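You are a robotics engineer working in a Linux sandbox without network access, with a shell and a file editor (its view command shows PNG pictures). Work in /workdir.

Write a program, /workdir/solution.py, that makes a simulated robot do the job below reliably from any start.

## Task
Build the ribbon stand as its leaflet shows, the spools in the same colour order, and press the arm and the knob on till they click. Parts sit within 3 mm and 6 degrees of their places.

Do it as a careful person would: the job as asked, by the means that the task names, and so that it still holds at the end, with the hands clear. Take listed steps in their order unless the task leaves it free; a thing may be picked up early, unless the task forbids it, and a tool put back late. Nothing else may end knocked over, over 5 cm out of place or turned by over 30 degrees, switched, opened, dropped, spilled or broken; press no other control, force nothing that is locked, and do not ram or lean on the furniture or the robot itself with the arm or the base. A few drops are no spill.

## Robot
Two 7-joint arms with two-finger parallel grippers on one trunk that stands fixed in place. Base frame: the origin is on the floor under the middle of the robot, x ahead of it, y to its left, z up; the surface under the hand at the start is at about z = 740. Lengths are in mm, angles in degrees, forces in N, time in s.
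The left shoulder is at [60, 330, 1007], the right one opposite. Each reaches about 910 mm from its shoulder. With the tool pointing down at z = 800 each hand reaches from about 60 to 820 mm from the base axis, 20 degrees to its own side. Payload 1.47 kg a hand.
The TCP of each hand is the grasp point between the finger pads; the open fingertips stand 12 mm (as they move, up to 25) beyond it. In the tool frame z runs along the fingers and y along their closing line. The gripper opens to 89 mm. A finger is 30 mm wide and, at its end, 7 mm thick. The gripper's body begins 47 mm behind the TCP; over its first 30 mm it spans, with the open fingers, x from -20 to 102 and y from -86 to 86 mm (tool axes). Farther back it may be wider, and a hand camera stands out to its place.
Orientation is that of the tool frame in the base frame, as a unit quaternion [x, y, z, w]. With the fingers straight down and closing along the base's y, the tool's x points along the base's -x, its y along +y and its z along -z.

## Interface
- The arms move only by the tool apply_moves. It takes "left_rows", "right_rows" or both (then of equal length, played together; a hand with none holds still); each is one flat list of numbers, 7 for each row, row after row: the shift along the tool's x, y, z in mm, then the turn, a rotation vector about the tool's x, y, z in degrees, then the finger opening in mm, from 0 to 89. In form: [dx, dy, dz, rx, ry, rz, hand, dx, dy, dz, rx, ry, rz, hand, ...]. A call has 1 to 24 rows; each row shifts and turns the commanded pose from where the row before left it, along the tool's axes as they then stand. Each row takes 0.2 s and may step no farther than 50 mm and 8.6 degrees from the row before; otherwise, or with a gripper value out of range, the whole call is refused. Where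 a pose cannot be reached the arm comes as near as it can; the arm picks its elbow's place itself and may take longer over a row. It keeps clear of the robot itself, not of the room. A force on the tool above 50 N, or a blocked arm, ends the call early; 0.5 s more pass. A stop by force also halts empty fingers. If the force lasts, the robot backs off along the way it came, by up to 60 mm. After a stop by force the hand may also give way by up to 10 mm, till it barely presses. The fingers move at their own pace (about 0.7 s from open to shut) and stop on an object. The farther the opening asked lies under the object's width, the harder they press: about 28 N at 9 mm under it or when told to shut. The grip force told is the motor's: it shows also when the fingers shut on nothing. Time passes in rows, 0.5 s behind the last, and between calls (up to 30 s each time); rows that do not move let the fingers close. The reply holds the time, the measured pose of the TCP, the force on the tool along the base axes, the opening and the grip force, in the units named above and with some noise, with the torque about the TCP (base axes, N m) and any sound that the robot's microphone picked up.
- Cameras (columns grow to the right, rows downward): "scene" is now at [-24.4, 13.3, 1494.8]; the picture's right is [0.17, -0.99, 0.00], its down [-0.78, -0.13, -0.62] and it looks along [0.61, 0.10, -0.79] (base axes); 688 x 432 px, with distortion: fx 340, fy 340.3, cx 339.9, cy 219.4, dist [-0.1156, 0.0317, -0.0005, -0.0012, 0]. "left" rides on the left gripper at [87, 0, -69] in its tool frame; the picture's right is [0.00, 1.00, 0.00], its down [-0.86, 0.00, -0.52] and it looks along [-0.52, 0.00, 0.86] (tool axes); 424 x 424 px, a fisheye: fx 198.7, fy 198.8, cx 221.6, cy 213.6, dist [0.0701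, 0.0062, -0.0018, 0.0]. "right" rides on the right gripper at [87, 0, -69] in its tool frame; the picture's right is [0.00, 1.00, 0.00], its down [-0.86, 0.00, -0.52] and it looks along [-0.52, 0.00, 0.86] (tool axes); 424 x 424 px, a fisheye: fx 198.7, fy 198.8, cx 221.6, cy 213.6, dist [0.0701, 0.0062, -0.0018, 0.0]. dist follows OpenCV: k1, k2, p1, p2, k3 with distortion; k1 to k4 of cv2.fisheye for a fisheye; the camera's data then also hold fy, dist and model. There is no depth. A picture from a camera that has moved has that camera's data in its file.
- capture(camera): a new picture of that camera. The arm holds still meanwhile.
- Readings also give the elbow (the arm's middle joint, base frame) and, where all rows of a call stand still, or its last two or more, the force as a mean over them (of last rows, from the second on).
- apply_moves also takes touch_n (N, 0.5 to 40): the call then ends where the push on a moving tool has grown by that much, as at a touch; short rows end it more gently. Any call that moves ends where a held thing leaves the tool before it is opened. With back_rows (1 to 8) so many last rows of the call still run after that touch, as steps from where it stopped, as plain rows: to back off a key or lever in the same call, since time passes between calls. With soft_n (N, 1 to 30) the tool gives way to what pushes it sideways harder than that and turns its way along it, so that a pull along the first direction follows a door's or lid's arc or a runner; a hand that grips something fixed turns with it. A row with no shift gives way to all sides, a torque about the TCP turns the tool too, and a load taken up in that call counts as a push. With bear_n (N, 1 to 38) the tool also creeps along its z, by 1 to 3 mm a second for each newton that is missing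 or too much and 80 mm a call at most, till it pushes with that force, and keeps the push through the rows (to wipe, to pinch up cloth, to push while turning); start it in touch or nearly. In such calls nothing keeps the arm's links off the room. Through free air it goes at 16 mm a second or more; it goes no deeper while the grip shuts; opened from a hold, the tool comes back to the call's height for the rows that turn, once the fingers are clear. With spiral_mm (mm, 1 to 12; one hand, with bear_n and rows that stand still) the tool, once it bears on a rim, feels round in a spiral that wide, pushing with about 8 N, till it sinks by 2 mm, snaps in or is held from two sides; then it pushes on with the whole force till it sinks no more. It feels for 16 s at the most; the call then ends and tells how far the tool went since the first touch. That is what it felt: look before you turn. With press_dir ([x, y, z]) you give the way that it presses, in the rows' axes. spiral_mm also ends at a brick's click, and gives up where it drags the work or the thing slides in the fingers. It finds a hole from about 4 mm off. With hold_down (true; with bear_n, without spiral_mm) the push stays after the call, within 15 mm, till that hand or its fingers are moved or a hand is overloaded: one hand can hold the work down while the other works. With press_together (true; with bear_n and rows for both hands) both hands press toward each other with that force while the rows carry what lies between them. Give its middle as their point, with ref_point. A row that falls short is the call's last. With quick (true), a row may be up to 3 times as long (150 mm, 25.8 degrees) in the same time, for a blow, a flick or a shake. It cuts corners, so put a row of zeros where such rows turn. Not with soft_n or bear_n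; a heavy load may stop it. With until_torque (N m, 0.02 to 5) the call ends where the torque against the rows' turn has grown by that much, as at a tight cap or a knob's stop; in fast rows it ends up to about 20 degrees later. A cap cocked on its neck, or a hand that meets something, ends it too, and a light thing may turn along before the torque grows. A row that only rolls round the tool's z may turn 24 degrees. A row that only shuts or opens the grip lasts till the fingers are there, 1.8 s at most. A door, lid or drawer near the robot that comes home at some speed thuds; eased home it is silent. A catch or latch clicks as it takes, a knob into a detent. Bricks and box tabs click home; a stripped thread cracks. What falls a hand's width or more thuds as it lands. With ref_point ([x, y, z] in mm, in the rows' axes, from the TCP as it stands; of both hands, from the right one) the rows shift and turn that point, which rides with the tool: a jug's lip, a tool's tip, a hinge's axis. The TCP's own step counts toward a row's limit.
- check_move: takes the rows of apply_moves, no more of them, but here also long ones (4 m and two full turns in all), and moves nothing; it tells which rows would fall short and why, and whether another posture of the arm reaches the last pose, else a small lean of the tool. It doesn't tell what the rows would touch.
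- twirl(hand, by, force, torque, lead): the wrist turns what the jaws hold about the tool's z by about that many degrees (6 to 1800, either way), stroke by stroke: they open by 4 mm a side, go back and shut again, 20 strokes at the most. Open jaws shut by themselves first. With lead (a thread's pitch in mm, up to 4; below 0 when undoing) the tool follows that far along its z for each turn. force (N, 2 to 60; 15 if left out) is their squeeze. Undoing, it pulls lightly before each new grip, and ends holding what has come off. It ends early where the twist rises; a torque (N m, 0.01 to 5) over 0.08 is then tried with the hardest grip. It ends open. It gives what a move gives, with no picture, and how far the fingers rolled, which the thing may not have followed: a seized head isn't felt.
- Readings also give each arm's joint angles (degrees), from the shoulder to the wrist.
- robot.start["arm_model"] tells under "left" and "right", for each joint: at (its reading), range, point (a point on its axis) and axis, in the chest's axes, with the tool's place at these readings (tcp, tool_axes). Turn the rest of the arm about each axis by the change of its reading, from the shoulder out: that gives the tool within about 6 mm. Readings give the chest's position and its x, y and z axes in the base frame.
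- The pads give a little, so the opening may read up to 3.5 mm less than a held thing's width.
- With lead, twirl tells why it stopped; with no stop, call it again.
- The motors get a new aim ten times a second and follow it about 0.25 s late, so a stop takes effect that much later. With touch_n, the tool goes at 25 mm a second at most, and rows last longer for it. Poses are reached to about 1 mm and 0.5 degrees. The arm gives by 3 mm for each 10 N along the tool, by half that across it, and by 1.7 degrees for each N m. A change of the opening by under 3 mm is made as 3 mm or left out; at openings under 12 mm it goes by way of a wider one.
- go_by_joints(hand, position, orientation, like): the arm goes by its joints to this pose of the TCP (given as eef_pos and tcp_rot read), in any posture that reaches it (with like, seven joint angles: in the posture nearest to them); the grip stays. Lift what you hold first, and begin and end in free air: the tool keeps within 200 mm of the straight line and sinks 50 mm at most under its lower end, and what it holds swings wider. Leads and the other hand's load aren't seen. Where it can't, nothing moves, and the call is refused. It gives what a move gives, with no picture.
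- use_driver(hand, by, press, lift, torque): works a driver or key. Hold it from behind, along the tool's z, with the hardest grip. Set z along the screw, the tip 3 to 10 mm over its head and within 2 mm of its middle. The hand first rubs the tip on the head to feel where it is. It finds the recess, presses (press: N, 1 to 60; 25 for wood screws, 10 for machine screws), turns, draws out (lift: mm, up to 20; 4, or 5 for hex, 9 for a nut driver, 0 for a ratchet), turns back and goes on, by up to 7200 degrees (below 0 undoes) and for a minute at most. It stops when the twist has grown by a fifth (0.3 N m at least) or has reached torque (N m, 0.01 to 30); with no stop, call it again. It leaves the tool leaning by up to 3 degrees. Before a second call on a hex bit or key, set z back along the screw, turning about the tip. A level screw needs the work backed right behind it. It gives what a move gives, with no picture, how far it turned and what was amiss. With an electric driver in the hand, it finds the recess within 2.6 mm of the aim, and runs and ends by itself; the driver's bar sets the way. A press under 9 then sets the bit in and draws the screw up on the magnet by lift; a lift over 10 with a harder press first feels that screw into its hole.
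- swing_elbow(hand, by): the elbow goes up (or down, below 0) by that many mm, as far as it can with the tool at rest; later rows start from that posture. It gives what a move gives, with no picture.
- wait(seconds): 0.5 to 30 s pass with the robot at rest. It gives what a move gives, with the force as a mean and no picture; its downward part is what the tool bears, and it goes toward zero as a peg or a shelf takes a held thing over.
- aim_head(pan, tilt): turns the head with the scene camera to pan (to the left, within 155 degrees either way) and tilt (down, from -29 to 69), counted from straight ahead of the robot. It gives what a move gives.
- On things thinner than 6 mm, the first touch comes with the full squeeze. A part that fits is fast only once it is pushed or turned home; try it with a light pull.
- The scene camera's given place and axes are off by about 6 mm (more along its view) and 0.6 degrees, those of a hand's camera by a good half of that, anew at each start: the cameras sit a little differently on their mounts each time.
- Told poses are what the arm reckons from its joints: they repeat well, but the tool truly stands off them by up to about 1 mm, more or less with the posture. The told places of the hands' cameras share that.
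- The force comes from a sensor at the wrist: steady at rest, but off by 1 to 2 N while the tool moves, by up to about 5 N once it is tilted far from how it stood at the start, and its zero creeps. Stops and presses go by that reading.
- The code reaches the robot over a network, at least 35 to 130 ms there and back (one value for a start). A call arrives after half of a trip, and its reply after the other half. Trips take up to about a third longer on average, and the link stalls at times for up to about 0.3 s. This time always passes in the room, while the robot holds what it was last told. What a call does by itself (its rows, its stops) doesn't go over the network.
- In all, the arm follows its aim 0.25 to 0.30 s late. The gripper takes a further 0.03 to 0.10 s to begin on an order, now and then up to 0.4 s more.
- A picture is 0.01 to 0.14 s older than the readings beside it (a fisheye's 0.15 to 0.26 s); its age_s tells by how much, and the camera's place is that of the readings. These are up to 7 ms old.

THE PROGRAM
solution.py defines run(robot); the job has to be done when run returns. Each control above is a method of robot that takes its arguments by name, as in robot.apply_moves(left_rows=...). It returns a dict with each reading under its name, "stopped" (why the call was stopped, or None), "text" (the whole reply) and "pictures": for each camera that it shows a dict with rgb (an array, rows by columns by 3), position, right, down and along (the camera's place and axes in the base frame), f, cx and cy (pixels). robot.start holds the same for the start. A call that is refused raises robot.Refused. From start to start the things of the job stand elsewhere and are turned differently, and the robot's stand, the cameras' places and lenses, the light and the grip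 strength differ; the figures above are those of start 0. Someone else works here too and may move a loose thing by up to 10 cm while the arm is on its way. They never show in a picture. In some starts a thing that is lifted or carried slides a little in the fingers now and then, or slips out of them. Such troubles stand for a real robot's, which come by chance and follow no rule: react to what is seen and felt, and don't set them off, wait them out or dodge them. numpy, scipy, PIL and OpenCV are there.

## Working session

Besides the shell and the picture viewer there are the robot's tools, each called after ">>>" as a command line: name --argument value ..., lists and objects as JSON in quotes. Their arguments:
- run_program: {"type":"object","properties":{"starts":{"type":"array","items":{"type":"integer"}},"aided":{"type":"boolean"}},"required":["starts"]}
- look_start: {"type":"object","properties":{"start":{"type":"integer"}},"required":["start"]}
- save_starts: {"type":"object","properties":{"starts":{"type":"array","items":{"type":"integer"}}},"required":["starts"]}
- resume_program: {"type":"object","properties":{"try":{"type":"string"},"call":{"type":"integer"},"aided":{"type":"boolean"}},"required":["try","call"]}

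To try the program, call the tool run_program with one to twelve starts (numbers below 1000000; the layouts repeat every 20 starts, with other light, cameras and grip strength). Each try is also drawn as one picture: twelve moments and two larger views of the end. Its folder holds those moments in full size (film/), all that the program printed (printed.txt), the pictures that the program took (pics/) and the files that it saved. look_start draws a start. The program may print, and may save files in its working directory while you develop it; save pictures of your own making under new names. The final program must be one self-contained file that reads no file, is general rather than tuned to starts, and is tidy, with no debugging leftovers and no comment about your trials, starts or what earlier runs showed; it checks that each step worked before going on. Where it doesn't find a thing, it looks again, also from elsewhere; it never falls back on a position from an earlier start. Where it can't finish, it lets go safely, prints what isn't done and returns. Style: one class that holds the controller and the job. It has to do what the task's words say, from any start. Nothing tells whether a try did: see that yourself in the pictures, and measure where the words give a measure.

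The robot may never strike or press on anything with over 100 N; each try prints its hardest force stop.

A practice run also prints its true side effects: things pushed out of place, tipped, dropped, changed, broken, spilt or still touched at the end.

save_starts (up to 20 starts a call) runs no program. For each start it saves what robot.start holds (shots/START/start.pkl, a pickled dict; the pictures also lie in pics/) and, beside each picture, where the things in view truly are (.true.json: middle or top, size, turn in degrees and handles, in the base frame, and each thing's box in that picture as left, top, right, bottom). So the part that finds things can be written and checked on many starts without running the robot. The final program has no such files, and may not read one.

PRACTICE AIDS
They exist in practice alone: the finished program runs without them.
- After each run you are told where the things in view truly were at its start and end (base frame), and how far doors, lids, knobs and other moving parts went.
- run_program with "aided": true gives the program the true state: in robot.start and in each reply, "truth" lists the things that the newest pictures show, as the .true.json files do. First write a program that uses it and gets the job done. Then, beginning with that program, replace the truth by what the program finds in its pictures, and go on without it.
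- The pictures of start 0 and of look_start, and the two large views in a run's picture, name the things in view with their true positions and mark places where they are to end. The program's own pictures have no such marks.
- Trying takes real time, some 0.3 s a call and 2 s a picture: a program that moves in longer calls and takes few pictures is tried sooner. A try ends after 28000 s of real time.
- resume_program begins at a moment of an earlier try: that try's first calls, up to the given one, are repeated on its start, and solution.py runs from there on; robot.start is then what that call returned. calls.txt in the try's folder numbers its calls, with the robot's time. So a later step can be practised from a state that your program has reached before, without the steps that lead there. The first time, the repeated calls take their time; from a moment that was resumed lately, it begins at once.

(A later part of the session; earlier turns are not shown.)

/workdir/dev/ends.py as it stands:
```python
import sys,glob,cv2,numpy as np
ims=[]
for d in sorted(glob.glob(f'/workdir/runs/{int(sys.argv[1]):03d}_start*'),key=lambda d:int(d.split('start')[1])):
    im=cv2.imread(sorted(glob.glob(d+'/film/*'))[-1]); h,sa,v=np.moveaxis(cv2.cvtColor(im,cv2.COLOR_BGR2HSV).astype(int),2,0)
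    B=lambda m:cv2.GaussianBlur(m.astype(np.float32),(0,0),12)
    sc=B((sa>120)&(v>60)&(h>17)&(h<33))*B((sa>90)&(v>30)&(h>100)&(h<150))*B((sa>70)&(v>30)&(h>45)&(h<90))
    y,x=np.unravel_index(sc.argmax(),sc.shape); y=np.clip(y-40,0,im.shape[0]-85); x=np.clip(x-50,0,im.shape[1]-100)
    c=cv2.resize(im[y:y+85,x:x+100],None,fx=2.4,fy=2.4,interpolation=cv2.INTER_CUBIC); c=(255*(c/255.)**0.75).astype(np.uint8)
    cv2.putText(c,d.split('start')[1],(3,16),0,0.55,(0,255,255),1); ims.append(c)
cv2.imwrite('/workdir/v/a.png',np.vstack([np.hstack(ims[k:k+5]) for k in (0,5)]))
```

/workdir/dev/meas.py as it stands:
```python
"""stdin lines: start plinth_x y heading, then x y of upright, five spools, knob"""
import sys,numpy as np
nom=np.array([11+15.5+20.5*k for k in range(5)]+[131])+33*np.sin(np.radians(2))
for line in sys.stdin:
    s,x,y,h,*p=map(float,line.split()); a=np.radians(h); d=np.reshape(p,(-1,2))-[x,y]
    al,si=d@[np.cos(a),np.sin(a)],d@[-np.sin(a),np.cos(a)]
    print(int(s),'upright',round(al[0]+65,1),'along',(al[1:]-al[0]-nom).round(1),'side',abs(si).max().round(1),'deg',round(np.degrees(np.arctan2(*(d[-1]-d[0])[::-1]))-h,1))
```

```bash
cd /workdir
python3 dev/meas.py <<'EOF'
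104 593 -12 65 566 -70 578 -45 586 -27 595 -9 603 10 612 29 623 51
105 586 46 90 586 -19 586 11 586 31 585 51 585 71 585 91 585 115
106 586 -19 81 576 -83 581 -56 584 -36 587 -16 591 4 594 25 597 49
107 548 27 90 548 -37 547 -9 548 11 548 31 548 51 548 72 548 96
108 608 -48 80 597 -112 602 -84 605 -65 608 -45 612 -25 615 -2 619 20
109 604 63 89 604 -1 604 27 605 47 605 68 605 89 605 110 605 132
110 613 62 90 613 -2 613 25 613 46 613 66 613 88 612 109 612 131
111 667 60 90 667 -4 667 23 667 45 667 65 668 85 668 106 668 129
112 691 57 80 679 -6 684 21 688 40 691 60 695 82 699 102 703 125
113 581 -16 80 571 -79 576 -52 579 -32 583 -12 586 8 590 30 594 52
EOF
python3 dev/ends.py 40; md5sum solution.py runs/040_start113/solution.py runs/039_start94/solution.py; cat runs/039_start*/printed.txt runs/040_start*/printed.txt | sort | uniq -c; grep -cE "pickle|truth|open\(" solution.py; grep -c "^class " solution.py
```

```text
104 upright 1.0 along [ 0.1 -0.7 -1.1 -1.  -0.5  1.6] side 0.6 deg -0.2
105 upright 0.0 along [2.3 1.8 1.3 0.8 0.3 1.8] side 1.0 deg 0.4
106 upright 0.2 along [-0.2 -0.5 -0.8 -0.9 -0.2  1.5] side 1.3 deg -0.0
107 upright 1.0 along [ 0.3 -0.2 -0.7 -1.2 -0.7  0.8] side 1.0 deg 0.0
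108 upright 0.1 along [ 0.8 -0.5 -0.8 -0.9  1.8  1.7] side 1.1 deg 0.5
109 upright 1.0 along [ 0.3 -0.1  0.4  0.9  1.3  0.8] side 1.3 deg 0.6
110 upright 1.0 along [-0.7 -0.2 -0.7  0.8  1.3  0.8] side 1.0 deg 0.4
111 upright 1.0 along [-0.7  0.8  0.3 -0.2  0.3  0.8] side 1.0 deg -0.4
112 upright 0.9 along [-0.2 -1.3 -1.6  0.3  0.2  1. ] side 0.9 deg -0.4
113 upright 1.2 along [-0.2 -0.5 -0.6 -0.9  1.   0.9] side 1.3 deg 0.0
51fdfe046b5bac733bf7ba949d1e4e13  solution.py
51fdfe046b5bac733bf7ba949d1e4e13  runs/040_start113/solution.py
51fdfe046b5bac733bf7ba949d1e4e13  runs/039_start94/solution.py
     20 The ribbon stand is built.
      1 Trouble: the blue slipped out of the fingers.
      2 Trouble: the green slipped out of the fingers.
      3 Trouble: the knob slipped out of the fingers.
      1 Trouble: the purple slipped out of the fingers.
      1 Trouble: the red slipped out of the fingers.
      2 Trouble: the yellow slipped out of the fingers.
0
1
```

View /workdir/v/a.png

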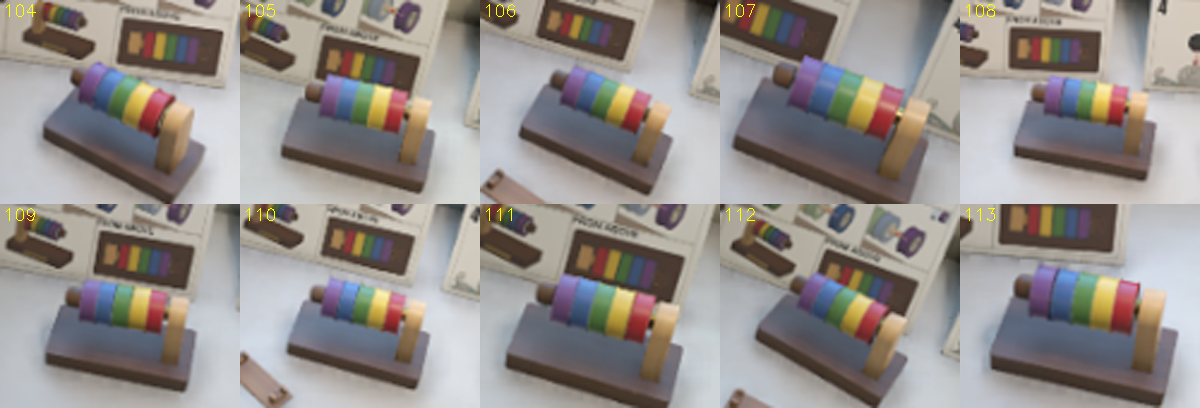

